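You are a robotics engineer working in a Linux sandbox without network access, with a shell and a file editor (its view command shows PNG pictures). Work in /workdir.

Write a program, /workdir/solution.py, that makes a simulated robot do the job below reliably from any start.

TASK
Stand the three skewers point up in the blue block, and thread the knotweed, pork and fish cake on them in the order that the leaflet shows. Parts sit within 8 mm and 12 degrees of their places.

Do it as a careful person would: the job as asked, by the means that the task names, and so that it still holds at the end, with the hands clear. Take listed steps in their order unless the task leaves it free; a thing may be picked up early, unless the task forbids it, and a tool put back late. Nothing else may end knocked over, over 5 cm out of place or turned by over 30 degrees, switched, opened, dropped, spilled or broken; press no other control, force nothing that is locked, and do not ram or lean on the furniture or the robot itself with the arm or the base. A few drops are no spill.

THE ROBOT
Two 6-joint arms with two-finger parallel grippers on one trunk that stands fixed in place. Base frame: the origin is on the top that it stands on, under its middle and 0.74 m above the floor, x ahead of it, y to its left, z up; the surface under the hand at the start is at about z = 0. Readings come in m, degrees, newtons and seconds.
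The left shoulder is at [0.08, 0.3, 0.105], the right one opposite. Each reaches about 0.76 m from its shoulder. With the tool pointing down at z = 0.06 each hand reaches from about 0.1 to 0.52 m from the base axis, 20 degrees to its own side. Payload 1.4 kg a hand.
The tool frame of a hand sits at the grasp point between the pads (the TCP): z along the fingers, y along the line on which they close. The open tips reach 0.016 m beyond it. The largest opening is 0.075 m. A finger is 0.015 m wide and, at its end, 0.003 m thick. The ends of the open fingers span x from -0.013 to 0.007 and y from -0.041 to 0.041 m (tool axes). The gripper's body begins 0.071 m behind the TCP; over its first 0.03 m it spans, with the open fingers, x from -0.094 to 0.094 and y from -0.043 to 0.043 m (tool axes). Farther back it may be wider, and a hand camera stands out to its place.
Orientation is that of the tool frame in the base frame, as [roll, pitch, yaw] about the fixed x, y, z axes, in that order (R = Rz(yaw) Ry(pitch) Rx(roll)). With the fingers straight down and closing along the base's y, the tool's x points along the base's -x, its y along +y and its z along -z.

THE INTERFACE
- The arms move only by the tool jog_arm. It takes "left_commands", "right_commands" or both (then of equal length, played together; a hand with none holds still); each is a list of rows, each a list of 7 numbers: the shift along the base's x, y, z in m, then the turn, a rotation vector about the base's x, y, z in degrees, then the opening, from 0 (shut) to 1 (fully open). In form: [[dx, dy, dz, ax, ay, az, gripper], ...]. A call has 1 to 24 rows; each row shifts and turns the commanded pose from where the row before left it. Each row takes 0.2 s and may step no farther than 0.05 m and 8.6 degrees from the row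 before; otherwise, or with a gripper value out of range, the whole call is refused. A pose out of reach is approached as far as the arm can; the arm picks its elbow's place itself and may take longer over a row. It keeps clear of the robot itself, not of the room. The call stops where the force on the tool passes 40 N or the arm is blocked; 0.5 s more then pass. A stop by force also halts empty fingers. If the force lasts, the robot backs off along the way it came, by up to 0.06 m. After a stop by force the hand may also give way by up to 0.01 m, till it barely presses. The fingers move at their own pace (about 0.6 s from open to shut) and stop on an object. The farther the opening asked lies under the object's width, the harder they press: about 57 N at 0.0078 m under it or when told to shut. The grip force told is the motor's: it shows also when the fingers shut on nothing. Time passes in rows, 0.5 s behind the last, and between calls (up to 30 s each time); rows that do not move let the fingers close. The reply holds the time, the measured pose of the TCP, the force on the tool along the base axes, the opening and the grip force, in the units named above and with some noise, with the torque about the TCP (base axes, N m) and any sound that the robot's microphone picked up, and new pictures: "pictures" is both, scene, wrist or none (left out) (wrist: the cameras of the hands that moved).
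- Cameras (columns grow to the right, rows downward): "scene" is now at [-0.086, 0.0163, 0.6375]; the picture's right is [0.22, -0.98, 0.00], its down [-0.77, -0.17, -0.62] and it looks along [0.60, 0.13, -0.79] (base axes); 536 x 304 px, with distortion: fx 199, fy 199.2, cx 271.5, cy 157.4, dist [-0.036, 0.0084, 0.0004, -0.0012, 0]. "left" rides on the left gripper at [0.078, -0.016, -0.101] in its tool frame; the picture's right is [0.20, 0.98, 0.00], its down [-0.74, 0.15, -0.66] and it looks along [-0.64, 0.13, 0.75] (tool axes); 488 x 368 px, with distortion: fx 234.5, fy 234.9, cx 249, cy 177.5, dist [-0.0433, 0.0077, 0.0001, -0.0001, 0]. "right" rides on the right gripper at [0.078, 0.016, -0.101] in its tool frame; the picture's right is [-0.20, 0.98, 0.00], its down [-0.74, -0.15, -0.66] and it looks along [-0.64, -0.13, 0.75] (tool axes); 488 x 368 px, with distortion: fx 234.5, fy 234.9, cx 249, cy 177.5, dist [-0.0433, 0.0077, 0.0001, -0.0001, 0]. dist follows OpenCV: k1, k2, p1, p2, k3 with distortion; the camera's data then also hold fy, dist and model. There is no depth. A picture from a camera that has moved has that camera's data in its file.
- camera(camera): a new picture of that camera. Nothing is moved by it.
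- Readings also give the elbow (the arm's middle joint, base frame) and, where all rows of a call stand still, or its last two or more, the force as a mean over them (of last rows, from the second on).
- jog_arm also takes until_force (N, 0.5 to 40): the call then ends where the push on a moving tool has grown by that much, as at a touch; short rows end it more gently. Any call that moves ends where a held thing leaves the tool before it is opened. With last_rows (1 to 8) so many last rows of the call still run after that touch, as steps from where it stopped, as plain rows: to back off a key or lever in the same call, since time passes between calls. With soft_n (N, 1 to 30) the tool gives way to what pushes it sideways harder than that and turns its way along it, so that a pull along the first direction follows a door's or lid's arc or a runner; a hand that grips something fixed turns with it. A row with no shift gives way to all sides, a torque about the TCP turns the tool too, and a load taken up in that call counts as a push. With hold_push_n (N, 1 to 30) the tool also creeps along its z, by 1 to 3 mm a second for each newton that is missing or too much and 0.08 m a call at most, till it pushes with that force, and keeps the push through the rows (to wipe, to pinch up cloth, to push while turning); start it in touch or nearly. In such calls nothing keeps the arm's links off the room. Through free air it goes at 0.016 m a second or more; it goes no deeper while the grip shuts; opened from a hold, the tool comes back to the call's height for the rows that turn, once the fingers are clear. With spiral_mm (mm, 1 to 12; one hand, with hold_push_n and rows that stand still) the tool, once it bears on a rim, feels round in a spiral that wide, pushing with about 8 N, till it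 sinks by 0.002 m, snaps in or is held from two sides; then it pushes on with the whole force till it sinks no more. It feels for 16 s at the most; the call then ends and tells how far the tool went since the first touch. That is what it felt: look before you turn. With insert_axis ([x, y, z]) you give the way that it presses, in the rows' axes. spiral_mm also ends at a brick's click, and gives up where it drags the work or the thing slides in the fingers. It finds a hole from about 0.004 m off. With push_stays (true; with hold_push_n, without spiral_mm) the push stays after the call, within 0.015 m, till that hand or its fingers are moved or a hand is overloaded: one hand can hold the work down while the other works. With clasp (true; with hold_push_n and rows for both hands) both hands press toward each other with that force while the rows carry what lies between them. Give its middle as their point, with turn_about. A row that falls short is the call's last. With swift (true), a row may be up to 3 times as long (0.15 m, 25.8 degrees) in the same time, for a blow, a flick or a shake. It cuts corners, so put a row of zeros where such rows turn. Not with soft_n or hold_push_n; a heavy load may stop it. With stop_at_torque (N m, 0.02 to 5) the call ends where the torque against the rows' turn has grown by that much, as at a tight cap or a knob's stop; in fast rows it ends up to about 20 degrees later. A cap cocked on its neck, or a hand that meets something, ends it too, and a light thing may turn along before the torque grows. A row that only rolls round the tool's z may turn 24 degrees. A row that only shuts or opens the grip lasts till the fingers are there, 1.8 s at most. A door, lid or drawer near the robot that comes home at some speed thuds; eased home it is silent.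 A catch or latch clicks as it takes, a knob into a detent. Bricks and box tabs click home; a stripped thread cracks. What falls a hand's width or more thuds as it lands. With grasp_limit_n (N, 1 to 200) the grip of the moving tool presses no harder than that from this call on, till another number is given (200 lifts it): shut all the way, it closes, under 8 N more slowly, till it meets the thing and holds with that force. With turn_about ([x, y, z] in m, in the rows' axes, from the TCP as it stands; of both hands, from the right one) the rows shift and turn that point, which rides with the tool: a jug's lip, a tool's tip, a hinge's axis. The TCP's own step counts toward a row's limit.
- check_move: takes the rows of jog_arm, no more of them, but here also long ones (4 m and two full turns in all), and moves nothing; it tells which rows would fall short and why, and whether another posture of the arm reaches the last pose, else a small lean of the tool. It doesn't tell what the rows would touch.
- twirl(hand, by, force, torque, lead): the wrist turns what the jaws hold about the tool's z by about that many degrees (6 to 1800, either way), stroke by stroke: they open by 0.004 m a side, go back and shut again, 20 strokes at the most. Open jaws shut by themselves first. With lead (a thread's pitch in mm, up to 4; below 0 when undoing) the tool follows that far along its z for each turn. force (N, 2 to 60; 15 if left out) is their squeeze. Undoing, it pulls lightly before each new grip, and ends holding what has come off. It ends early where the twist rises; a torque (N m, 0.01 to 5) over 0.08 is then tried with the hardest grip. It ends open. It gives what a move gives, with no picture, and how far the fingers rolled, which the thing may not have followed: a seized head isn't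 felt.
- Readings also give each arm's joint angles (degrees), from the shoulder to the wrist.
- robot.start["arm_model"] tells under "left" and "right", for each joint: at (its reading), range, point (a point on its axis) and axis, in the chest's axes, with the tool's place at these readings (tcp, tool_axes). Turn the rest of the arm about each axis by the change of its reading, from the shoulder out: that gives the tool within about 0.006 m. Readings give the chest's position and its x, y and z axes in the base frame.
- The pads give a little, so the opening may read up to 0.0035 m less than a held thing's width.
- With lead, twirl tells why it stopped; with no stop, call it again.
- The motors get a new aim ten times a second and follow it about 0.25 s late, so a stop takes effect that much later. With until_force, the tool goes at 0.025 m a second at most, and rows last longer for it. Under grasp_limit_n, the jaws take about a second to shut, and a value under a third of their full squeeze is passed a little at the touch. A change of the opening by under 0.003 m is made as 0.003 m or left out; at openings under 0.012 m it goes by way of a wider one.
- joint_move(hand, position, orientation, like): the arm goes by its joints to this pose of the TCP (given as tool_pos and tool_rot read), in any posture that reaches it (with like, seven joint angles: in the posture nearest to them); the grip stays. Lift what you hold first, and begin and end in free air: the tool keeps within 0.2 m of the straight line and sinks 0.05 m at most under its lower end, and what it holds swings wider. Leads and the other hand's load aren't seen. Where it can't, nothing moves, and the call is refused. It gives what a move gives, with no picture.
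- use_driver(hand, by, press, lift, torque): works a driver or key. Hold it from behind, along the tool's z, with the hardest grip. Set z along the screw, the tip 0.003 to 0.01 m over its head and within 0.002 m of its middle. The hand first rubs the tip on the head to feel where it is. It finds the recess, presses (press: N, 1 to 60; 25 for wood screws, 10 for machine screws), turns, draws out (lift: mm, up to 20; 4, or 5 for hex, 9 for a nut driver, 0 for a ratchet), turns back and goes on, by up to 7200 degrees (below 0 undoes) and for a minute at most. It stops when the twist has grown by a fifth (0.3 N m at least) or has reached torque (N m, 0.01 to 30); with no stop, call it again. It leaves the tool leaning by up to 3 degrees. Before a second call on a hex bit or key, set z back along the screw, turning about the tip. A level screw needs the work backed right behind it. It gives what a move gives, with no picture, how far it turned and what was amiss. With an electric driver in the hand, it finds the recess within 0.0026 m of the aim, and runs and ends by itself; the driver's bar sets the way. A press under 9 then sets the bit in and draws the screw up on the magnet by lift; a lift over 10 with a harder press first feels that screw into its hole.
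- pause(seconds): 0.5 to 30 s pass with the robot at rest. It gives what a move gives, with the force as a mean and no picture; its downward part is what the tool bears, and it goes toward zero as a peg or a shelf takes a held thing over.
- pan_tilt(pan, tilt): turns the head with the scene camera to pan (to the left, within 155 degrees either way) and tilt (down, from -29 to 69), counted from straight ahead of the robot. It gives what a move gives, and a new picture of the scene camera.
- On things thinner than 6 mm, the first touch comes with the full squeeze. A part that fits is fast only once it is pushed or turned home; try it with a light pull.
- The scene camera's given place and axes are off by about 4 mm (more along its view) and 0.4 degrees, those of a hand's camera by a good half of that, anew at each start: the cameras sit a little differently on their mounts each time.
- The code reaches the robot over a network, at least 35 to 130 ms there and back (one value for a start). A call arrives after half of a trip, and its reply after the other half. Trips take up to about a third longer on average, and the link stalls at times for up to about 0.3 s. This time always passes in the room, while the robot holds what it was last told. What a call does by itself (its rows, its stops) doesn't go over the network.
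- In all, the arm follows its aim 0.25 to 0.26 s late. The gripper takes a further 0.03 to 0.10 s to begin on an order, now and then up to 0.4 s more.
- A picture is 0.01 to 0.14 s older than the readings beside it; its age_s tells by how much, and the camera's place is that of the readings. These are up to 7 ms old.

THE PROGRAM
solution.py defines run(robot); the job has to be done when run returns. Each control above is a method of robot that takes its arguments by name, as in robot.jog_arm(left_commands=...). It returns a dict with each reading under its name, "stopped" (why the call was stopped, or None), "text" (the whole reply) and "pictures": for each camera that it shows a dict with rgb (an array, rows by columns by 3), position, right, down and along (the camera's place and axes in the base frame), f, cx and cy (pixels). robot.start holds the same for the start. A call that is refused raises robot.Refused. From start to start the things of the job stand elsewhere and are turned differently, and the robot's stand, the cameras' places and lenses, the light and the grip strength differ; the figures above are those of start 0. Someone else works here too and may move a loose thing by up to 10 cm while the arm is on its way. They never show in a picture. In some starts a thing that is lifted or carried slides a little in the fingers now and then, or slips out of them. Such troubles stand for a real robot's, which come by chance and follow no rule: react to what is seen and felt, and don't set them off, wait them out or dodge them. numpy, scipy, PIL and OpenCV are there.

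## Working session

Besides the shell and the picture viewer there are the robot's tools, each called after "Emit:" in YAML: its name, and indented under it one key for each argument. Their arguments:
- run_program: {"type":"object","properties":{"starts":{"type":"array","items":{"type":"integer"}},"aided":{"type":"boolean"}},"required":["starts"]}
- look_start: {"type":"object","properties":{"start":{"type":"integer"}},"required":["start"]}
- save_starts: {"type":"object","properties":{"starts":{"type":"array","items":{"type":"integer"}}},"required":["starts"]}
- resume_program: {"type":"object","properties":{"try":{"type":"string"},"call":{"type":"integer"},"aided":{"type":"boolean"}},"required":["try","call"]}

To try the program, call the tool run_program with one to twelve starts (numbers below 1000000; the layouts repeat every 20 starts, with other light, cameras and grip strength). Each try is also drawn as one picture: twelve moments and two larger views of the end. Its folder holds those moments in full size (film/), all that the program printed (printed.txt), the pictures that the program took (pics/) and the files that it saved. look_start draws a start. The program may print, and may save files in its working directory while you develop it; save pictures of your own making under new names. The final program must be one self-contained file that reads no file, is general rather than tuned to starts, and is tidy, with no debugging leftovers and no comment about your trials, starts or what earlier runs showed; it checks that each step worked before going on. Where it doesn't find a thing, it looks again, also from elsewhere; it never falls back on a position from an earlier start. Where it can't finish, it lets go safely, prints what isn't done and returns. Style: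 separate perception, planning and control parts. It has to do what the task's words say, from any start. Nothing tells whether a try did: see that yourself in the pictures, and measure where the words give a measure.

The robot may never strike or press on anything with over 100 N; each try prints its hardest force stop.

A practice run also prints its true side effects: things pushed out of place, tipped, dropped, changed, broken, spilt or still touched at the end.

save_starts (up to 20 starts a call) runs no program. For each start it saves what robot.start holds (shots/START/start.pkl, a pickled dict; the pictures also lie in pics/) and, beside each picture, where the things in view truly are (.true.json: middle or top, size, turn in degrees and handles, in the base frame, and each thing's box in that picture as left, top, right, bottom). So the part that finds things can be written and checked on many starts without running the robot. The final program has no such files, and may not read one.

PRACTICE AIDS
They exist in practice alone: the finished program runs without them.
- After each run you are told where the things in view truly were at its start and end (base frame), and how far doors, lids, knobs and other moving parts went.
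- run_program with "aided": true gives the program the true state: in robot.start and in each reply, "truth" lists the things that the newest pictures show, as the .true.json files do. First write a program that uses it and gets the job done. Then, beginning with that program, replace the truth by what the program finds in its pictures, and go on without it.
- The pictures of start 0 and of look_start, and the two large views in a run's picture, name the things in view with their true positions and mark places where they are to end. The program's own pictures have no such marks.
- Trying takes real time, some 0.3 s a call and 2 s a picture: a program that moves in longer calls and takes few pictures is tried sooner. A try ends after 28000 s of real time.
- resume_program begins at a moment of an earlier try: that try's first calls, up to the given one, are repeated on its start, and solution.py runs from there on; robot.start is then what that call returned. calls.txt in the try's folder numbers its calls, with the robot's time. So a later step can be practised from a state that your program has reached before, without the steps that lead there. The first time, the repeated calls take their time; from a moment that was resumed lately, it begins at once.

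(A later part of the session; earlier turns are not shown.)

```bash
cd /workdir && ls -la . dev dev/src runs && cat dev/src/00_head.py
```

```text
.:
total 40
drwxr-xr-x  8 agent agent 4096 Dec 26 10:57 .
drwxr-xr-x 22 root  root  4096 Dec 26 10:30 ..
drwxr-xr-x  4 agent agent 4096 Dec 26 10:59 dev
drwxr-xr-x  2 agent agent 4096 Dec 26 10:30 pics
drwxr-xr-x  9 agent agent 4096 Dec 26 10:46 runs
drwxr-xr-x 22 agent agent 4096 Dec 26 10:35 shots
-rw-r--r--  1 agent agent 1434 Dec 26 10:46 solution.py
drwxr-xr-x  3 agent agent 4096 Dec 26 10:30 start0
drwxr-xr-x  2 agent agent 4096 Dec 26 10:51 tmp

dev:
total 68
drwxr-xr-x 4 agent agent  4096 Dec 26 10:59 .
drwxr-xr-x 8 agent agent  4096 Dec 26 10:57 ..
drwxr-xr-x 2 agent agent  4096 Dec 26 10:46 __pycache__
-rw-r--r-- 1 agent agent  1820 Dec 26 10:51 a1.py
-rw-r--r-- 1 agent agent  4298 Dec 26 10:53 a2.py
-rw-r--r-- 1 agent agent  6176 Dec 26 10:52 boxfit.py
-rw-r--r-- 1 agent agent   219 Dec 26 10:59 build.py
-rw-r--r-- 1 agent agent   779 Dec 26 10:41 cam.py
-rw-r--r-- 1 agent agent  1828 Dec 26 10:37 kin.py
-rw-r--r-- 1 agent agent  1250 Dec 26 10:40 mont.py
-rw-r--r-- 1 agent agent 10641 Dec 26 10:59 sol.py
drwxr-xr-x 2 agent agent  4096 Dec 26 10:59 src
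-rw-r--r-- 1 agent agent  2598 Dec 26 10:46 xbase.py

dev/src:
total 20
drwxr-xr-x 2 agent agent  4096 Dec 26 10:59 .
drwxr-xr-x 4 agent agent  4096 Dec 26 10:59 ..
-rw-r--r-- 1 agent agent 10641 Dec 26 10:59 00_head.py

runs:
total 36
drwxr-xr-x 9 agent agent 4096 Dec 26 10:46 .
drwxr-xr-x 8 agent agent 4096 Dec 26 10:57 ..
drwxr-xr-x 3 agent agent 4096 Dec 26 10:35 002_start1
drwxr-xr-x 4 agent agent 4096 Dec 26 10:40 003_start0
drwxr-xr-x 4 agent agent 4096 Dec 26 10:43 004_start8
drwxr-xr-x 4 agent agent 4096 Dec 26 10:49 005_start0
drwxr-xr-x 4 agent agent 4096 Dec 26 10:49 005_start12
drwxr-xr-x 4 agent agent 4096 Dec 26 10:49 005_start14
drwxr-xr-x 4 agent agent 4096 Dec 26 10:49 005_start3
"""Stand three skewers in the blue block and thread the food on them as the leaflet shows.

The file has four parts: the arms' geometry, perception, planning and control. Lengths are
in metres, angles in radians unless a name says otherwise, and poses are 4 x 4 matrices in
the base frame. A twist is a turn about a pose's own origin followed by a shift, base axes.
"""
import heapq
import itertools
from dataclasses import dataclass, field

import cv2
import numpy as np
from scipy.spatial.transform import Rotation

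SIDES = ("left", "right")
OUTWARD = {"left": 1.0, "right": -1.0}
UP = np.array([0.0, 0.0, 1.0])
DEG = np.pi / 180

# The things of the job
BOX_SIZE = {"block": (0.2, 0.072, 0.04), "holder": (0.16, 0.05, 0.026)}
SLOT_PITCH = {"block": 0.062, "holder": 0.05}
SLOT_FLOOR = {"block": 0.01, "holder": 0.006}
SKEWER_LENGTH, SKEWER_RADIUS = 0.15, 0.002
PADDLE = (0.01, 0.004, 0.028)
RING_SIZE = {"knotweed": (0.009, 0.024), "pork": (0.0135, 0.022), "fish cake": (0.0115, 0.022)}
HOLE_RADIUS = 0.0042
TRAY_SIZE = (0.2, 0.17, 0.018)
FLOOR = 0.001

# The hand, in tool axes: rows of (z, x of the far edge, thickness) outline a finger
FULL_OPENING = 0.075
FINGER = np.array([(0.016, -0.007, 0.003), (0.0, -0.022, 0.006), (-0.02, -0.04, 0.012),
                   (-0.038, -0.06, 0.019), (-0.05, -0.095, 0.024), (-0.075, -0.095, 0.025)])
FINGER_FRONT = 0.006


class Setback(Exception):
    """A step did not work out."""


# =========================================================================================
# Geometry
# =========================================================================================

def unit(v):
    v = np.asarray(v, float)
    return v / np.maximum(np.linalg.norm(v, axis=-1, keepdims=True), 1e-12)


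def length(v):
    return np.linalg.norm(v, axis=-1)


def ramp(x, low, high):
    return np.clip((x - low) / (high - low), 0, 1)


def wrap(angle, period=2 * np.pi):
    return (angle + period / 2) % period - period / 2


def turn(vector):
    """Rotation matrices of rotation vectors."""
    vector = np.asarray(vector, float)
    return Rotation.from_rotvec(vector.reshape(-1, 3)).as_matrix().reshape(*vector.shape, 3)


def frame(rotation=np.eye(3), origin=(0, 0, 0)):
    rotation, origin = np.asarray(rotation, float), np.asarray(origin, float)
    pose = np.zeros(np.broadcast_shapes(rotation.shape[:-2], origin.shape[:-1]) + (4, 4))
    pose[..., :3, :3], pose[..., :3, 3], pose[..., 3, 3] = rotation, origin, 1
    return pose


def inverse(pose):
    back = np.swapaxes(pose[..., :3, :3], -1, -2)
    return frame(back, -(back @ pose[..., :3, 3:])[..., 0])


def apply(pose, points):
    """Points (n, 3) or one point, carried by one pose or by many."""
    points = np.asarray(points, float)
    if points.ndim == 1:
        return pose[..., :3, :3] @ points + pose[..., :3, 3]
    return points @ np.swapaxes(pose[..., :3, :3], -1, -2) + pose[..., None, :3, 3]


def nudged(pose, twist):
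    twist = np.asarray(twist, float)
    return frame(turn(twist[..., :3]) @ pose[..., :3, :3], pose[..., :3, 3] + twist[..., 3:])


def shifted(pose, shift):
    return frame(pose[..., :3, :3], pose[..., :3, 3] + shift)


def twist_between(start, end):
    spin = Rotation.from_matrix(end[:3, :3] @ start[:3, :3].T).as_rotvec()
    return np.r_[spin, end[:3, 3] - start[:3, 3]]


def straight(start, end, step=0.005):
    """Poses along the straight way between two poses, with both ends."""
    twist = twist_between(start, end)
    count = int(max(length(twist[3:]), 0.15 * length(twist[:3])) / step) + 2
    return nudged(start, np.linspace(0, 1, count)[:, None] * twist)


def on_table(x, y, yaw):
    return frame(turn(np.multiply.outer(yaw, UP)), np.stack(np.broadcast_arrays(x, y, 0.0), -1))


def heading(vector):
    return np.arctan2(vector[..., 1], vector[..., 0])


def along(axis, origin):
    """A pose whose z is the given axis."""
    z = unit(axis)
    x = unit(np.cross(np.eye(3)[np.argmin(np.abs(z))], z))
    return frame(np.c_[x, np.cross(z, x), z], origin)


def tool_pose(origin, azimuth, tilt, roll=0.0):
    """Fingers tilted from straight down toward an azimuth, the camera under them."""
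    return frame(turn(np.multiply.outer(azimuth, UP)) @ turn(np.multiply.outer(tilt, [0, -1, 0]))
                 @ np.diag([-1.0, 1, -1]) @ turn(np.multiply.outer(roll, UP)), origin)


def grid(*axes):
    """All combinations of the values, as one flat array for each axis."""
    return [a.ravel() for a in np.meshgrid(*axes, indexing="ij")]


class Chain:
    """The nominal kinematics of one arm, for one posture or many at a time."""

    JOINTS = [0, 1, 3, 4, 5, 6]
    MASSES = np.array([1.4, 1.0, 0.45, 0.4, 0.7])

    def __init__(self, model, chest):
        self.limits = np.radians(model["range"])[self.JOINTS]
        self.zero = np.radians(model["at"])[self.JOINTS]
        self.points = np.array(model["point"])[self.JOINTS] + chest
        self.axes = unit(np.array(model["axis"])[self.JOINTS])
        rotation = Rotation.from_matrix(np.transpose(model["tool_axes"])).as_matrix()
        self.tool = frame(rotation, np.add(model["tcp"], chest))
        square = np.r_[self.zero[:4], np.pi / 2, self.zero[5]]
        self.tool, self.points, self.axes = self.forward(square)
        self.zero = square
        reach = (self.points[4] - self.points[5]) @ self.axes[5]
        self.wrist = self.points[5] + reach * self.axes[5]

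    def forward(self, q):
        """The tool's pose, and a point on each joint's axis with that axis."""
        turns = turn((np.asarray(q) - self.zero)[..., None] * self.axes)
        link, points, axes = frame(origin=np.zeros(turns.shape[:-3] + (3,))), [], []
        for i, (point, axis) in enumerate(zip(self.points, self.axes)):
            points.append(apply(link, point))
            axes.append(link[..., :3, :3] @ axis)
            link = link @ frame(turns[..., i, :, :], point - turns[..., i, :, :] @ point)
        return link @ self.tool, np.stack(points, -2), np.stack(axes, -2)

    def backward(self, pose):
        """The elbow-up joint angles for a pose; NaN where it is out of reach."""
        motion = pose @ inverse(self.tool)
        wrist = apply(motion, self.wrist) - self.points[0]
        swing = wrap(heading(wrist) - heading(self.wrist - self.points[0]))
        back = turn(np.multiply.outer(-swing, UP))
        pitch_axis, yaw_axis = self.axes[1], self.axes[4]
        basis = np.c_[pitch_axis, yaw_axis, np.cross(pitch_axis, yaw_axis)]
        m = basis.T @ back @ motion[..., :3, :3] @ basis
        pitch = np.arctan2(-m[..., 1, 2], m[..., 2, 2])
        yaw = np.arcsin(np.clip(m[..., 0, 2], -1, 1))
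        roll = np.arctan2(-m[..., 0, 1], m[..., 0, 0]) * np.sign(basis[:, 2] @ self.axes[5])

        def planar(v):
            return v @ np.cross(pitch_axis, UP) - 1j * (v @ UP)

        upper, fore = planar(np.diff(self.points[1:4], axis=0))
        goal = (planar((back @ wrist[..., None])[..., 0] + self.points[0] - self.points[1])
                - planar(self.wrist - self.points[3]) * np.exp(1j * pitch))
        cosine = (abs(goal) ** 2 - abs(upper) ** 2 - abs(fore) ** 2) / (2 * abs(upper * fore))
        bend = np.arccos(np.clip(cosine, -1, 1)) - np.angle(fore / upper)
        lift = np.angle(goal / (upper + fore * np.exp(1j * bend)))
        q = self.zero + np.stack([swing * self.axes[0, 2], lift, bend,
                                  wrap(pitch - lift - bend), yaw, roll], -1)
        usable = (abs(cosine) < 0.98) & (length(wrist[..., :2]) > 0.07)
        return np.where(usable[..., None], q, np.nan)

    def weight_torques(self, q):
        tool, points, axes = self.forward(q)
        centres = np.stack([points[..., 1:3, :].mean(-2), points[..., 2:4, :].mean(-2),
                            points[..., 3, :], points[..., 4, :],
                            apply(tool, [-0.044, 0, -0.09])], -2)
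        borne = self.MASSES * (np.arange(1, 6) >= np.arange(6)[:, None])
        moments = borne @ centres - borne.sum(1)[:, None] * points
        return (axes * np.cross(moments, -9.81 * UP)).sum(-1)


class ArmModel:
    """Where an arm truly is for given readings.

    The errors are those of the base's pose, of each joint's zero, of its sag under the
    arm's weight and of its play, and that of the camera's mount.
    """

    BASE, ZERO, SAG, PLAY, MOUNT = (slice(6 * i, 6 * i + 6) for i in range(5))
    USUAL = np.r_[np.zeros(12), np.radians([0, 0.04, 0.04, 0.5, 1.2, 0]),
                  np.radians([-0.09, 0, 0, 0, 0, 0]), np.zeros(6)]
    SPREAD = np.r_[np.radians([1, 1, 0.3]), [0.015] * 3, np.radians([1, 1.2, 1.5, 3, 2, 2]),
                   np.radians([0.001, 0.05, 0.07, 0.4, 1.2, 0.01]),
                   np.radians([0.04, 0.02, 0.02, 0.02, 0.03, 0.05]),
                   np.radians([0.25] * 3), [0.002] * 3]

    def __init__(self, chain):
        self.chain = chain
        self.errors = self.USUAL.copy()

    def base(self):
        foot = frame(origin=self.chain.points[0])
        return nudged(foot, self.errors[self.BASE]) @ inverse(foot)

    def bend(self, q, play):
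        e = self.errors
        return e[self.ZERO] + e[self.SAG] * self.chain.weight_torques(q) + e[self.PLAY] * play

    def forward(self, q, play=0.0):
        """The true pose of the tool, and true points and directions of the joints' axes."""
        tool, points, axes = self.chain.forward(q + self.bend(q, play))
        base = self.base()
        return base @ tool, apply(base, points), axes @ base[:3, :3].T

    def backward(self, pose, play=0.0):
        """The joint readings at which the tool truly is at a pose."""
        q = self.chain.backward(inverse(self.base()) @ pose)
        return q - self.bend(np.nan_to_num(q - self.errors[self.ZERO]), play)

    def room(self, q):
        """How far a posture is from the nearest joint limit."""
        low, high = self.chain.limits.T
        return np.nan_to_num(np.minimum(q - low, high - q).min(-1), nan=-np.pi)

    def lens(self, given):
        """The camera's true pose in the tool frame."""
        return nudged(given, self.errors[self.MOUNT])

    def camera(self, q, play, given):
        """The camera's true pose, and the twist that each error gives it."""
        tool, points, axes = self.forward(q, play)
        pose = tool @ self.lens(given)
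        eye = pose[:3, 3]
        joints = np.r_[axes.T, np.cross(axes, eye - points).T]
        base = np.eye(6)
        base[3:, :3] = np.cross(np.eye(3), eye - points[0]).T
        return pose, np.hstack([base, joints, joints * self.chain.weight_torques(q),
                                joints * play, np.kron(np.eye(2), tool[:3, :3])])
```

```bash
cd /workdir && cat dev/boxfit.py dev/cam.py dev/xbase.py dev/build.py && cat solution.py
```

```text
import numpy as np,cv2,copy
from cam import *
from scipy.ndimage import map_coordinates
def sample(img,uv):
    uv=np.asarray(uv,np.float32);sh=uv.shape[:-1];f=uv.reshape(-1,2)
    pad=(-len(f))%1000;f=np.r_[f,np.zeros((pad,2),np.float32)].reshape(-1,1000,2)
    o=cv2.remap(img,f[...,0],f[...,1],cv2.INTER_LINEAR,borderMode=cv2.BORDER_REPLICATE)
    o=o.reshape(-1,*img.shape[2:]);return o[:len(o)-pad].reshape(*sh,*img.shape[2:])
def ramp(x,a,b): return np.clip((x-a)/(b-a),0,1)
class Img:
    def __init__(s,rgb):
        s.rgb=rgb.astype(np.float32);b=cv2.GaussianBlur(s.rgb,(0,0),0.8);L=np.log(b+6)
        s.lum=b.mean(2)
        u=L[...,0]-L[...,2];v=L[...,1]-(L[...,0]+L[...,2])/2
        m=(s.lum>70)&(b.max(2)<245)&(np.abs(u-0.08)<0.33)&(np.abs(v)<0.12)
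        s.white=(np.median(u[m]),np.median(v[m]))
        s.u=u-s.white[0];s.v=v-s.white[1]
        s.blue=(ramp(-s.u,0.12,0.3)*ramp(s.lum,35,55)).astype(np.float32)
        s.wood=(ramp(s.u,0.35,0.6)*ramp(-s.v,-0.12,-0.03)).astype(np.float32)
        g=((s.lum<75)&(np.hypot(s.u+0.08,s.v)<0.22)).astype(np.uint8)
        g=cv2.morphologyEx(g,cv2.MORPH_OPEN,np.ones((3,3)))
        n,lab=cv2.connectedComponents(g);s.hand=cv2.dilate((lab==lab[-10,250]).astype(np.uint8),np.ones((5,5))).astype(np.float32)
        s.hand[:125]=0
def body(pose,X): return X@rotv([0,0,pose[2]]).T+[pose[0],pose[1],0]
def box_edges(size,pose,cam,step=0.005):
    a,b,h=size[0]/2,size[1]/2,size[2]
    c=(cam.p-[pose[0],pose[1],0])@rotv([0,0,pose[2]])
    C=np.array([[a,-b],[a,b],[-a,b],[-a,-b]]);vis=[c[0]>a+.01,c[1]>b+.01,c[0]<-a-.01,c[1]<-b-.01];hid=[c[0]<a,c[1]<b,c[0]>-a,c[1]>-b]
    E=[]
    for i in range(4):
        p,q=C[i],C[(i+1)%4]
        if vis[i] or hid[i]: E.append(([*p,h],[*q,h],0 if hid[i] else 1))
        if vis[i]: E.append(([*p,0],[*q,0],2))
        if (vis[i] and hid[i-1]) or (hid[i] and vis[i-1]): E.append(([*p,0.008],[*p,h],0))
        elif vis[i] and vis[i-1]: E.append(([*p,0.008],[*p,h],1))
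    X=[];D=[];K=[]
    for p,q,k in E:
        p=np.array(p);q=np.array(q);L=np.linalg.norm(q-p);n=max(2,int(L/step))
        for t in np.linspace(.003,L-.003,n): X.append(p+(q-p)*t/L);D.append((q-p)/L);K.append(k)
    return np.array(X),np.array(D),np.array(K)
def visible(cam,W,uv,sh,m=4):
    x=(W-cam.p)@cam.R
    return (x[:,2]>0.02)&(np.hypot(x[:,0],x[:,1])<1.6*x[:,2])&(uv[:,0]>m)&(uv[:,1]>m)&(uv[:,0]<sh[1]-1-m)&(uv[:,1]<sh[0]-1-m)
def edge_frame(cam,size,pose):
    X,D,K=box_edges(size,pose,cam);W=body(pose,X);uv=cam.proj(W)
    t=cam.proj(body(pose,X+D*1e-4))-uv;t/=np.linalg.norm(t,axis=1)[:,None];n=np.c_[-t[:,1],t[:,0]]
    c=cam.proj(body(pose,X+1e-4*([0,0,size[2]/2]-X)))
    n*=np.sign(((uv-c)*n).sum(1))[:,None]
    return X,W,K,uv,n,t
def moved(cam,d):
    c=copy.copy(cam);c.R=cam.R@rotv(d[:3]);c.p=cam.p+cam.R@d[3:];return c
def coarse(im,cam,boxes,span=0.13):
    g=np.arange(-span,span+1e-6,0.008);best=(-1e9,None)
    for roll in np.arange(-0.09,0.091,0.03):
        c=moved(cam,np.array([0,0,roll,0,0,0]));S=np.zeros((len(g),len(g)))
        a,b=np.meshgrid(g,g)
        Rs=Rot.from_rotvec(np.c_[a.ravel(),b.ravel(),0*a.ravel()]).as_matrix()
        tot=np.zeros(len(Rs))
        for size,pose,key in boxes:
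            X,W,K,uv,n,t=edge_frame(c,size,pose);k=(K!=1)&visible(c,W,uv,im.lum.shape,-40)
            if not k.any(): continue
            x=np.einsum('ij,kjl->kil',(W[k]-c.p)@c.R,Rs);q=c.proj(x@c.R.T+c.p)
            like=getattr(im,key)
            for d in(2.5,7): tot+=((sample(like,q-d*n[k])-sample(like,q+d*n[k]))*(1-sample(im.hand,q))).sum(1)
        i=tot.argmax()
        if tot[i]>best[0]: best=(tot[i],moved(c,np.array([a.ravel()[i],b.ravel()[i],0,0,0,0])))
    return best[1]
def measure(im,cam,size,pose,key,R):
    X,W,K,uv,n,t=edge_frame(cam,size,pose)
    k=visible(cam,W,uv,im.lum.shape)&(sample(im.hand,uv)<0.1)
    if R>3: k&=K!=1
    else: k&=K!=2
    X,K,uv,n,t=X[k],K[k],uv[k],n[k],t[k]
    if not len(X): return X,n,uv,K*1.,K
    s=np.arange(-R-1.5,R+1.51,0.5);P=uv[:,None]+s[None,:,None]*n[:,None];like=getattr(im,key)
    if R>3:
        pr=sample(like,P);g=pr[:,:-4]-pr[:,4:];lo=0.25
    else:
        pr=sum(sample(im.rgb,P+d*t[:,None]) for d in(-1.5,-.75,0,.75,1.5))/5
        dd=pr[:,1:-3]-pr[:,3:-1];m=pr[:,:4].mean(1)-pr[:,-4:].mean(1);m/=np.linalg.norm(m,axis=1)[:,None]+1e-6
        g=np.einsum('ijk,ik->ij',dd,m);lo=7
    i=np.clip(g.argmax(1),1,g.shape[1]-2);r=np.arange(len(g));a,b,c=g[r,i-1],g[r,i],g[r,i+1]
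    off=s[2:-2][i]+0.5*np.clip(0.5*(a-c)/np.minimum(a-2*b+c,-1e-6),-1,1)
    u=uv+off[:,None]*n
    ok=(b>lo)&(b>=a)&(b>=c)&(sample(like,u-3*n)>0.4)
    ok&=np.where(K==1,sample(like,u+3*n)>0.3,True)
    w=np.minimum(b/(4*lo),1)*np.where(K==2,0.5,1)
    return X[ok],n[ok],u[ok],w[ok],K[ok]
def slots(im,cam,pose,pitch=0.062):
    out=[]
    for k in(-1,0,1):
        X=np.array([k*pitch,0,0.04]);a,b=np.meshgrid(np.arange(-12,12.1,.5),np.arange(-9,9.1,.5))
        G=X+np.stack([a,b,0*a],-1)/1000;uv=cam.proj(body(pose,G))
        if not visible(cam,body(pose,G).reshape(-1,3),uv.reshape(-1,2),im.lum.shape,0).all() or sample(im.hand,uv).max()>0: continue
        I=sample(im.rgb,uv).mean(2);bg=np.median(I);d=ramp(1-I/bg,0.12,0.5)
        if d[[0,-1]].max()>0.3 or d[:,[0,-1]].max()>0.3 or d.sum()<80: continue
        c=np.array([(a*d).sum(),(b*d).sum(),0])/d.sum()
        out.append((X,cam.proj(body(pose,X+c/1000)),c,np.sqrt(12*np.array([(d*(a-c[0])**2).sum(),(d*(b-c[1])**2).sum()])/d.sum())))
    return out
def track(im,cam0,boxes):
    cam=coarse(im,cam0,boxes)
    for R in(10,6,4,2.5,2,2):
        M=[measure(im,cam,*b,R) for b in boxes]
        W=np.concatenate([body(b[1],m[0]) for b,m in zip(boxes,M)]);n,u,w=[np.concatenate([m[k] for m in M]) for k in(1,2,3)]
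        if len(W)<10: return None
        for it in range(4):
            f=lambda c:((c.proj(W)-u)*n).sum(1)
            r=f(cam);Jm=np.array([(f(moved(cam,e*1e-6))-r)/1e-6 for e in np.eye(6)]).T
            ww=w/(1+(r/(R/4))**2)/(R/4)**2
            x=np.r_[logr(cam0.R.T@cam.R),cam.R.T@(cam.p-cam0.p)];Pr=np.diag([1/.06**2]*3+[1/.006**2]*3)
            cam=moved(cam,-np.linalg.solve(Jm.T@(Jm*ww[:,None])+Pr,Jm.T@(ww*r)+Pr@x))
    return cam,M,f(cam)
import numpy as np,cv2,json
from kin import *
class Cam:
    def __init__(s,d):
        s.p=np.array(d['position'],float);R=np.array([d['right'],d['down'],d['along']],float).T
        s.R=Rot.from_matrix(R).as_matrix();s.f=np.array([d['f'],d['fy']]);s.c=np.array([d['cx'],d['cy']]);s.d=np.array(d['dist'],float)
    def proj(s,X):
        x=(np.asarray(X,float)-s.p)@s.R;u=x[...,:2]/x[...,2:];r2=(u**2).sum(-1,keepdims=True);k1,k2,p1,p2,_=s.d
        xy=u[...,:1]*u[...,1:]
        ud=u*(1+k1*r2+k2*r2*r2)+np.concatenate([2*p1*xy+p2*(r2+2*u[...,:1]**2),p1*(r2+2*u[...,1:]**2)+2*p2*xy],-1)
        return ud*s.f+s.c
def box(c,size,yaw):
    S=np.array([[x,y,z] for z in(-1,1) for x,y in((-1,-1),(1,-1),(1,1),(-1,1))])*np.array(size)/2
    return S@rotv([0,0,np.radians(yaw)]).T+c
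import os,pickle,time,sys
sys.path.insert(0,'/workdir/dev')
from kin import *
np.set_printoptions(precision=4,suppress=True,linewidth=200)
LOG=[]
class Arm:
    def __init__(s,robot,side):
        s.robot=robot;s.side=side;s.upd(robot.start);s.g=1.;s.k=Kin(robot.start,side)
    def upd(s,r):
        s.r=r;s.p=np.array(r[s.side+'_tool_pos']);s.R=rpy(r[s.side+'_tool_rot']);s.q=np.array(r[s.side+'_joint angles'])
    def go(s,p,R,g=None,pictures=None,hold=0,step=0.03,**kw):
        if g is not None: s.g=g
        p=np.array(p,float)
        d=p-s.p;w=np.degrees(logr(R@s.R.T))
        n=int(max(1,np.ceil(np.linalg.norm(d)/step),np.ceil(np.linalg.norm(w)/8)))
        rows=[[*(d/n),*(w/n),s.g]]*n+[[0,0,0,0,0,0,s.g]]*hold
        while len(rows)>24:
            s.robot.jog_arm(**{s.side+'_commands':[[float(x) for x in q] for q in rows[:20]]});rows=rows[20:]
        if pictures: kw['pictures']=pictures
        r=s.robot.jog_arm(**{s.side+'_commands':[[float(x) for x in q] for q in rows]},**kw)
        s.upd(r);LOG.append(r)
        print(s.side,'t',r['time_s'],'err',(s.p-p)*1000,np.degrees(logr(s.R@R.T)),r['stopped'],r[s.side+'_wrist_force'],s.q,r[s.side+'_opening'])
        return r
def snap(robot,c):
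    r=robot.camera(camera=c);LOG.append(r);return r
def dump(robot):
    pickle.dump([robot.start]+LOG,open('log.pkl','wb'))

def hand_pts(w=0.075):
    P=[]
    for sg in(-1,1):
        for z,x0,t in((.016,-.008,.003),(0,-.022,.006),(-.02,-.04,.012),(-.04,-.065,.02),(-.055,-.095,.025),(-.08,-.095,.025)):
            for x in np.linspace(x0,.006,5):
                P+=[[x,sg*w/2,z],[x,sg*(w/2+t),z]]
    P+=[[x,y,z] for x in np.linspace(-.095,0,5) for y in np.linspace(-.045,.045,5) for z in(-.06,-.1)]
    P+=[[x,0,-.105] for x in np.linspace(0,.1,8)]+[[.085+a,b,-.105+c] for a in(-.018,.018) for b in(-.03,0,.03) for c in(-.018,.018)]
    P+=[[-.135,y,z] for y in(-.03,.03) for z in(-.13,-.2)]
    return np.array(P)
def clearance(p,R,T,w=0.075):
    X=hand_pts(w)@R.T+p;d=[X[:,2].min()-0.025]
    for t in T:
        c=np.array(t['centre'])
        if t['name']=='bamboo skewer':
            d.append(np.hypot(np.linalg.norm(X[:,:2]-c[:2],axis=1),np.maximum(X[:,2]-.158,0)).min()-.01)
        if 'block' in t['name']:
            q=np.abs((X-c)@rotv([0,0,np.radians(t['yaw'])]))-np.array(t['size'])/2
            d.append(np.linalg.norm(np.maximum(q,0),axis=1).min())
    d.append((0.41+0.4*X[:,2]-X[:,0]).min())
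    return min(d)
def path_clear(p0,R0,p1,R1,T,w=0.075):
    w_=logr(R1@R0.T)
    return min(clearance(p0+(p1-p0)*t,rotv(w_*t)@R0,T,w) for t in np.linspace(0,1,15))
import glob,sys
s='\n\n'.join(open(f).read().rstrip('\n')+'\n' for f in sorted(glob.glob('/workdir/dev/src/*.py')))
open('/workdir/dev/sol.py','w').write(s)
if len(sys.argv)>1: open('/workdir/solution.py','w').write(s)
import sys
sys.path.insert(0,'/workdir/dev')
from xbase import *
def run(robot):
    A={s:Arm(robot,s) for s in('left','right')};T=robot.start['truth']
    rng=np.random.default_rng(0)
    for s,sg in(('left',1),('right',-1)):
        A[s].go([0.36,sg*0.34,0.2],tool(0,20));A[s].go([0.2,sg*0.42,0.22],tool(sg*35,25))
    snap(robot,'scene')
    B=np.array([t for t in T if 'block' in t['name']][0]['centre'])+[0,0,.02]
    for s,sg in(('left',1),('right',-1)):
        a=A[s];n=0
        cam=np.array([.078,-sg*.016,-.101])
        for it in range(40000):
            p=np.array([rng.uniform(.1,.42),B[1]+sg*rng.uniform(-.08,.25),rng.uniform(.08,.26)])
            az=np.degrees(np.arctan2(p[1]-sg*.3,p[0]-.06))
            R=tool(az+rng.uniform(-50,50),rng.uniform(-10,45),rng.uniform(-60,60))
            v=R.T@(B-p)-cam;d=np.linalg.norm(v)
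            if d>.33 or v@np.array([-.30,0,.954])/d<np.cos(.2): continue
            if path_clear(a.p,a.R,p,R,T,0.03)<.025: continue
            if a.k.ik(p,R)[1]<4: continue
            a.go(p,R,g=0.3,hold=1,pictures='wrist');n+=1
            if n%6==0:
                for d in([.004,0,0],[-.004,0,0],[0,.004,0],[0,-.004,0])[:4 if n==6 else 0]:
                    a.go(a.p+d,a.R,hold=1,pictures='wrist')
            if n==22: break
        a.go([a.p[0],a.p[1],.25],tool(np.degrees(np.arctan2(a.p[1]-sg*.3,a.p[0]-.06)),35))
        a.go([0.2,sg*0.42,0.24],tool(sg*35,30))
    dump(robot)
```

```bash
cd /workdir && ls runs/003_start0/pics runs/004_start8/pics | head -80; cat dev/a2.py; python3 - <<'E'
import json
d=json.load(open('shots/0/pics/000_scene.true.json'))
print(json.dumps(d)[:3000])
E
```

```text
runs/003_start0/pics:
000_left.json
000_left.png
000_right.json
000_right.png
000_scene.json
000_scene.png
001_left.json
001_left.png
002_right.json
002_right.png
003_right.json
003_right.png
004_right.json
004_right.png
006_right.json
006_right.png
007_right.json
007_right.png
008_right.json
008_right.png
009_right.json
009_right.png
011_left.json
011_left.png
012_left.json
012_left.png
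013_left.json
013_left.png
014_left.json
014_left.png
016_right.json
016_right.png
016_scene.json
016_scene.png
017_left.json
017_left.png
019_left.json
019_left.png
051_left.json
051_left.png

runs/004_start8/pics:
000_left.json
000_left.png
000_right.json
000_right.png
000_scene.json
000_scene.png
006_right.json
006_right.png
008_right.json
008_right.png
011_right.json
011_right.png
013_right.json
013_right.png
016_right.json
016_right.png
018_right.json
018_right.png
020_right.json
020_right.png
from boxfit import *
import pickle,sys
np.set_printoptions(precision=2,suppress=True,linewidth=220)
def gravity(k,q):
    p,R,P,A=k.fk(q,True)
    pts=[(P[1]+P[2])/2,(P[2]+P[3])/2,P[3],P[4],p+R@[-.044,0,-.09]];m=[1.4,1.0,.45,.4,.7];lk=[1,2,3,4,5]
    return np.array([sum(mi*A[j]@np.cross(x-P[j],[0,0,-9.81]) for mi,x,l in zip(m,pts,lk) if l>=j) for j in range(6)])
SD={'off':np.radians(2)*np.ones(6),'mount':np.array([.005]*3+[.002]*3),'sag':np.array([.001,.003,.003,.02,.02,.02]),'dir':np.radians(.3)*np.ones(6),'sgn':np.radians(.3)*np.ones(6),'gain':.02*np.ones(6),
 'base':np.array([.02]*3+[.02]*3),'shift':np.array([1e-6]*3+[.02]*3),'bigmount':np.array([.05]*3+[.01]*3),'len':np.array([.002]*6),'tw':np.array([.01]*6),'sin':np.array([.005]*6),'cos':np.array([.005]*6)}
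def fit(st,use,verbose=True,noise=0):
    V,boxes,am,ch=pickle.load(open(f'../tmp/views{st}.pkl','rb'))
    K={s:Kin({'arm_model':am,'chest position':ch},s) for s in('left','right')}
    V=[v for v in V if len(v['res'])>60 and np.median(np.abs(v['res']))<0.35]
    for v in V:
        k=K[v['side']];v['qq']=q=np.radians(v['q'][J]);v['fk']=k.fk(q);v['tau']=gravity(k,q)
        v['sg']=np.sign(v['q']-v['prev'])[J] if v['prev'] is not None else np.zeros(6)
    sd=np.concatenate([SD[u] for u in use]);n=len(sd)
    def pose(v,y):
        P=dict(zip(use,y.reshape(-1,6)));g=lambda u:P.get(u,np.zeros(6));k=K[v['side']];q=v['qq']
        p,R,PP,A=k.fk(q+g('off')+g('sag')*v['tau']+g('dir')*v['sg']+g('sgn')*np.tanh(v['tau']/.03)+g('gain')*(q-k.q0)+g('sin')*np.sin(2*q)+g('cos')*np.cos(2*q),True)
        p0,R0=v['fk'];c0=v['c0'];m=g('mount')+g('bigmount')
        cR=R@rotv(m[:3])@R0.T@c0.R;cp=p+R@(R0.T@(c0.p-p0)+m[3:])
        l=g('len');un=lambda a:a/np.linalg.norm(a)
        cp=cp+l[0]*un(PP[2]-PP[1])+l[1]*un(PP[3]-PP[2])+l[2]*un(PP[4]-PP[3])+l[3]*np.cross(A[0],A[1])+l[4]*A[1]+l[5]*A[4]
        t=g('tw')
        for ti,ax,pt in zip(t,(np.cross(A[0],A[1]),un(PP[2]-PP[1]),np.cross(A[1],un(PP[2]-PP[1])),un(PP[3]-PP[2]),np.cross(A[3],A[4]),np.cross(A[4],A[5])),(PP[1],PP[2],PP[2],PP[3],PP[4],PP[4])):
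            Rt=rotv(ti*ax);cR=Rt@cR;cp=Rt@(cp-pt)+pt
        b=g('base')+g('shift');Rb=rotv(b[:3]);return Rb@cR,Rb@(cp-k.pt[0])+k.pt[0]+b[3:]
    def vres(v,c,xb):
        return np.concatenate([((c.proj(body(b[1]+xb[3*i:3*i+3],m[0]))-m[2])*m[1]).sum(1)*np.sqrt(m[3]) for i,(b,m) in enumerate(zip(boxes,v['M'])) if len(m[0])])
    x=np.zeros(6+2*n);S=np.r_[[.0003,.0003,.004,.001,.001,.008],sd,sd]
    for it in range(6):
        H=np.diag(1/S**2);g=x/S**2;allr=[];dev=[]
        for v in V:
            o=6+n*(v['side']=='right');y=x[o:o+n];c=copy.copy(v['c0']);c.R,c.p=pose(v,y)
            if it in(0,2):
                v['B']=np.array([(lambda Rp:np.r_[logr(c.R.T@Rp[0]),c.R.T@(Rp[1]-c.p)])(pose(v,y+e*1e-6))/1e-6 for e in np.eye(n)]).T
            r=vres(v,c,x[:6]);Jc=np.array([(vres(v,moved(c,e*1e-6),x[:6])-r)/1e-6 for e in np.eye(6)]).T
            Jb=np.array([(vres(v,c,x[:6]+e*1e-6)-r)/1e-6 for e in np.eye(6)]).T
            w=1/(1+(r/[30,10,2,1,.6,.6][it])**2)/0.6**2;Jm=np.c_[Jb,Jc@v['B']];ix=np.r_[0:6,o:o+n]
            H[np.ix_(ix,ix)]+=Jm.T@(Jm*w[:,None]);g[ix]+=Jm.T@(w*r);allr.append(r)
            d=-np.linalg.solve(Jc.T@(Jc*w[:,None])+np.diag([1/.003**2]*3+[1/.001**2]*3),Jc.T@(w*r));v['dev']=d;v['r2']=r+Jc@d;v['r']=r
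        x-=np.linalg.solve(H,g)
    r=np.concatenate(allr);D=np.array([v['dev'] for v in V])
    print(st,'+'.join(use),'rms',np.sqrt(np.mean(r**2)).round(2),'med',np.median(np.abs(r)).round(3),'floor',np.median(np.abs(np.concatenate([v['r2'] for v in V]))).round(3),'box',x[:6]*1000,'dev',np.degrees(D[:,:3].std(0)),D[:,3:].std(0)*1000)
    if verbose:
        for i,sd_ in enumerate(('left','right')):
            y=x[6+n*i:][:n].reshape(-1,6)
            print('  ',sd_,*[f'{u}{np.r_[np.degrees(r[:3]),r[3:]*1000] if "mount" in u or u in("base","shift") else r*1000 if u=="len" else np.degrees(r)}' for u,r in zip(use,y)])
    return V,x
if __name__=='__main__':
  for st in(3,12):
    for use in ('off mount shift','off mount base','off mount shift sag','off mount base sag','off mount base sag dir','off mount base sag dir sgn','off mount base sag dir len','off mount base sag dir tw','off mount base sag dir gain'):
        V,*_=fit(st,use.split(),use.endswith('dir'))
{"time_s": 0.0, "things": [{"name": "blue skewer block", "centre": [0.259, -0.026, 0.02], "size": [0.2, 0.072, 0.04], "yaw": 24.0, "tilt": 0, "foot_top_z": [0.0, 0.04], "box": [287, 164, 324, 224]}, {"name": "bamboo skewer", "centre": [0.28, 0.093, 0.081], "size": [0.01, 0.004, 0.15], "yaw": -90.0, "tilt": 2, "foot_top_z": [0.006, 0.156], "box": [271, 157, 273, 180]}, {"name": "bamboo skewer", "centre": [0.33, 0.092, 0.081], "size": [0.01, 0.004, 0.15], "yaw": -90.0, "tilt": 2, "foot_top_z": [0.006, 0.156], "box": [273, 146, 277, 169]}, {"name": "bamboo skewer", "centre": [0.38, 0.092, 0.081], "size": [0.01, 0.004, 0.15], "yaw": -90.0, "tilt": 2, "foot_top_z": [0.006, 0.156], "box": [277, 135, 279, 158]}, {"name": "pork roll", "centre": [0.283, -0.243, 0.012], "size": [0.027, 0.027, 0.022], "yaw": -85.0, "tilt": 0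, "foot_top_z": [0.001, 0.023], "box": [361, 195, 371, 204]}, {"name": "knotweed ring", "centre": [0.267, 0.317, 0.013], "size": [0.018, 0.018, 0.024], "yaw": -81.0, "tilt": 0, "foot_top_z": [0.001, 0.025], "box": [210, 169, 216, 176]}, {"name": "pork roll", "centre": [0.288, -0.295, 0.012], "size": [0.027, 0.027, 0.022], "yaw": -85.0, "tilt": 0, "foot_top_z": [0.001, 0.023], "box": [376, 196, 387, 207]}, {"name": "knotweed ring", "centre": [0.275, 0.266, 0.013], "size": [0.018, 0.018, 0.024], "yaw": -81.0, "tilt": 0, "foot_top_z": [0.001, 0.025], "box": [224, 169, 230, 177]}, {"name": "knotweed ring", "centre": [0.284, 0.215, 0.013], "size": [0.018, 0.018, 0.024], "yaw": -81.0, "tilt": 0, "foot_top_z": [0.001, 0.025], "box": [237, 170, 243, 178]}, {"name": "fish cake ring", "centre": [0.347, -0.238, 0.012], "size": [0.023, 0.023, 0.022], "yaw": -85.0, "tilt": 0, "foot_top_z": [0.001, 0.023], "box": [360, 179, 368, 188]}, {"name": "knotweed ring", "centre": [0.33, 0.328, 0.013], "size": [0.018, 0.018, 0.024], "yaw": -81.0, "tilt": 0, "foot_top_z": [0.001, 0.025], "box": [214, 156, 219, 163]}, {"name": "pork roll", "centre": [0.302, -0.363, 0.012], "size": [0.027, 0.027, 0.022], "yaw": 35.0, "tilt": 0, "foot_top_z": [0.001, 0.023], "box": [396, 197, 407, 206]}, {"name": "fish cake ring", "centre": [0.375, -0.295, 0.012], "size": [0.023, 0.023, 0.022], "yaw": -177.0, "tilt": 0, "foot_top_z": [0.001, 0.023], "box": [375, 176, 384, 185]}, {"name": "knotweed ring", "centre": [0.338, 0.276, 0.013], "size": [0.018, 0.018, 0.024], "yaw": -81.0, "tilt": 0, "foot_top_z": [0.001, 0.025], "box": [227, 157, 232, 163]}, {"name": "fish cake ring", "centre": [0.334, -0.303, 0.012], "size": [0.023, 0.023, 0.022], "yaw": 174.0, "tilt": 0, "foot_top_z": [0.001, 0.023], "box": [378, 186, 387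, 195]}, {"name": "knotweed ring", "centre": [0.309, 0.249, 0.01], "size": [0.018, 0.018, 0.024], "yaw": 167.0, "tilt": 90, "foot_top_z": [0.001, 0.019], "box": [231, 163, 236, 171]}]}
```

View /workdir/start0/pics/000_scene.png

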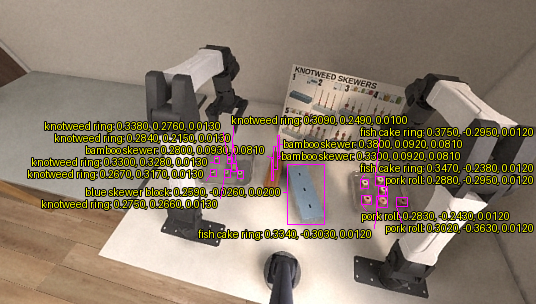

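```bash
cd /workdir && python3 dev/mont.py runs/003_start0/pics/{002_right,004_right,007_right,009_right,011_left,012_left,013_left,014_left,017_left}.png -c 3 -s 1.2
```

```text
(no output)
```

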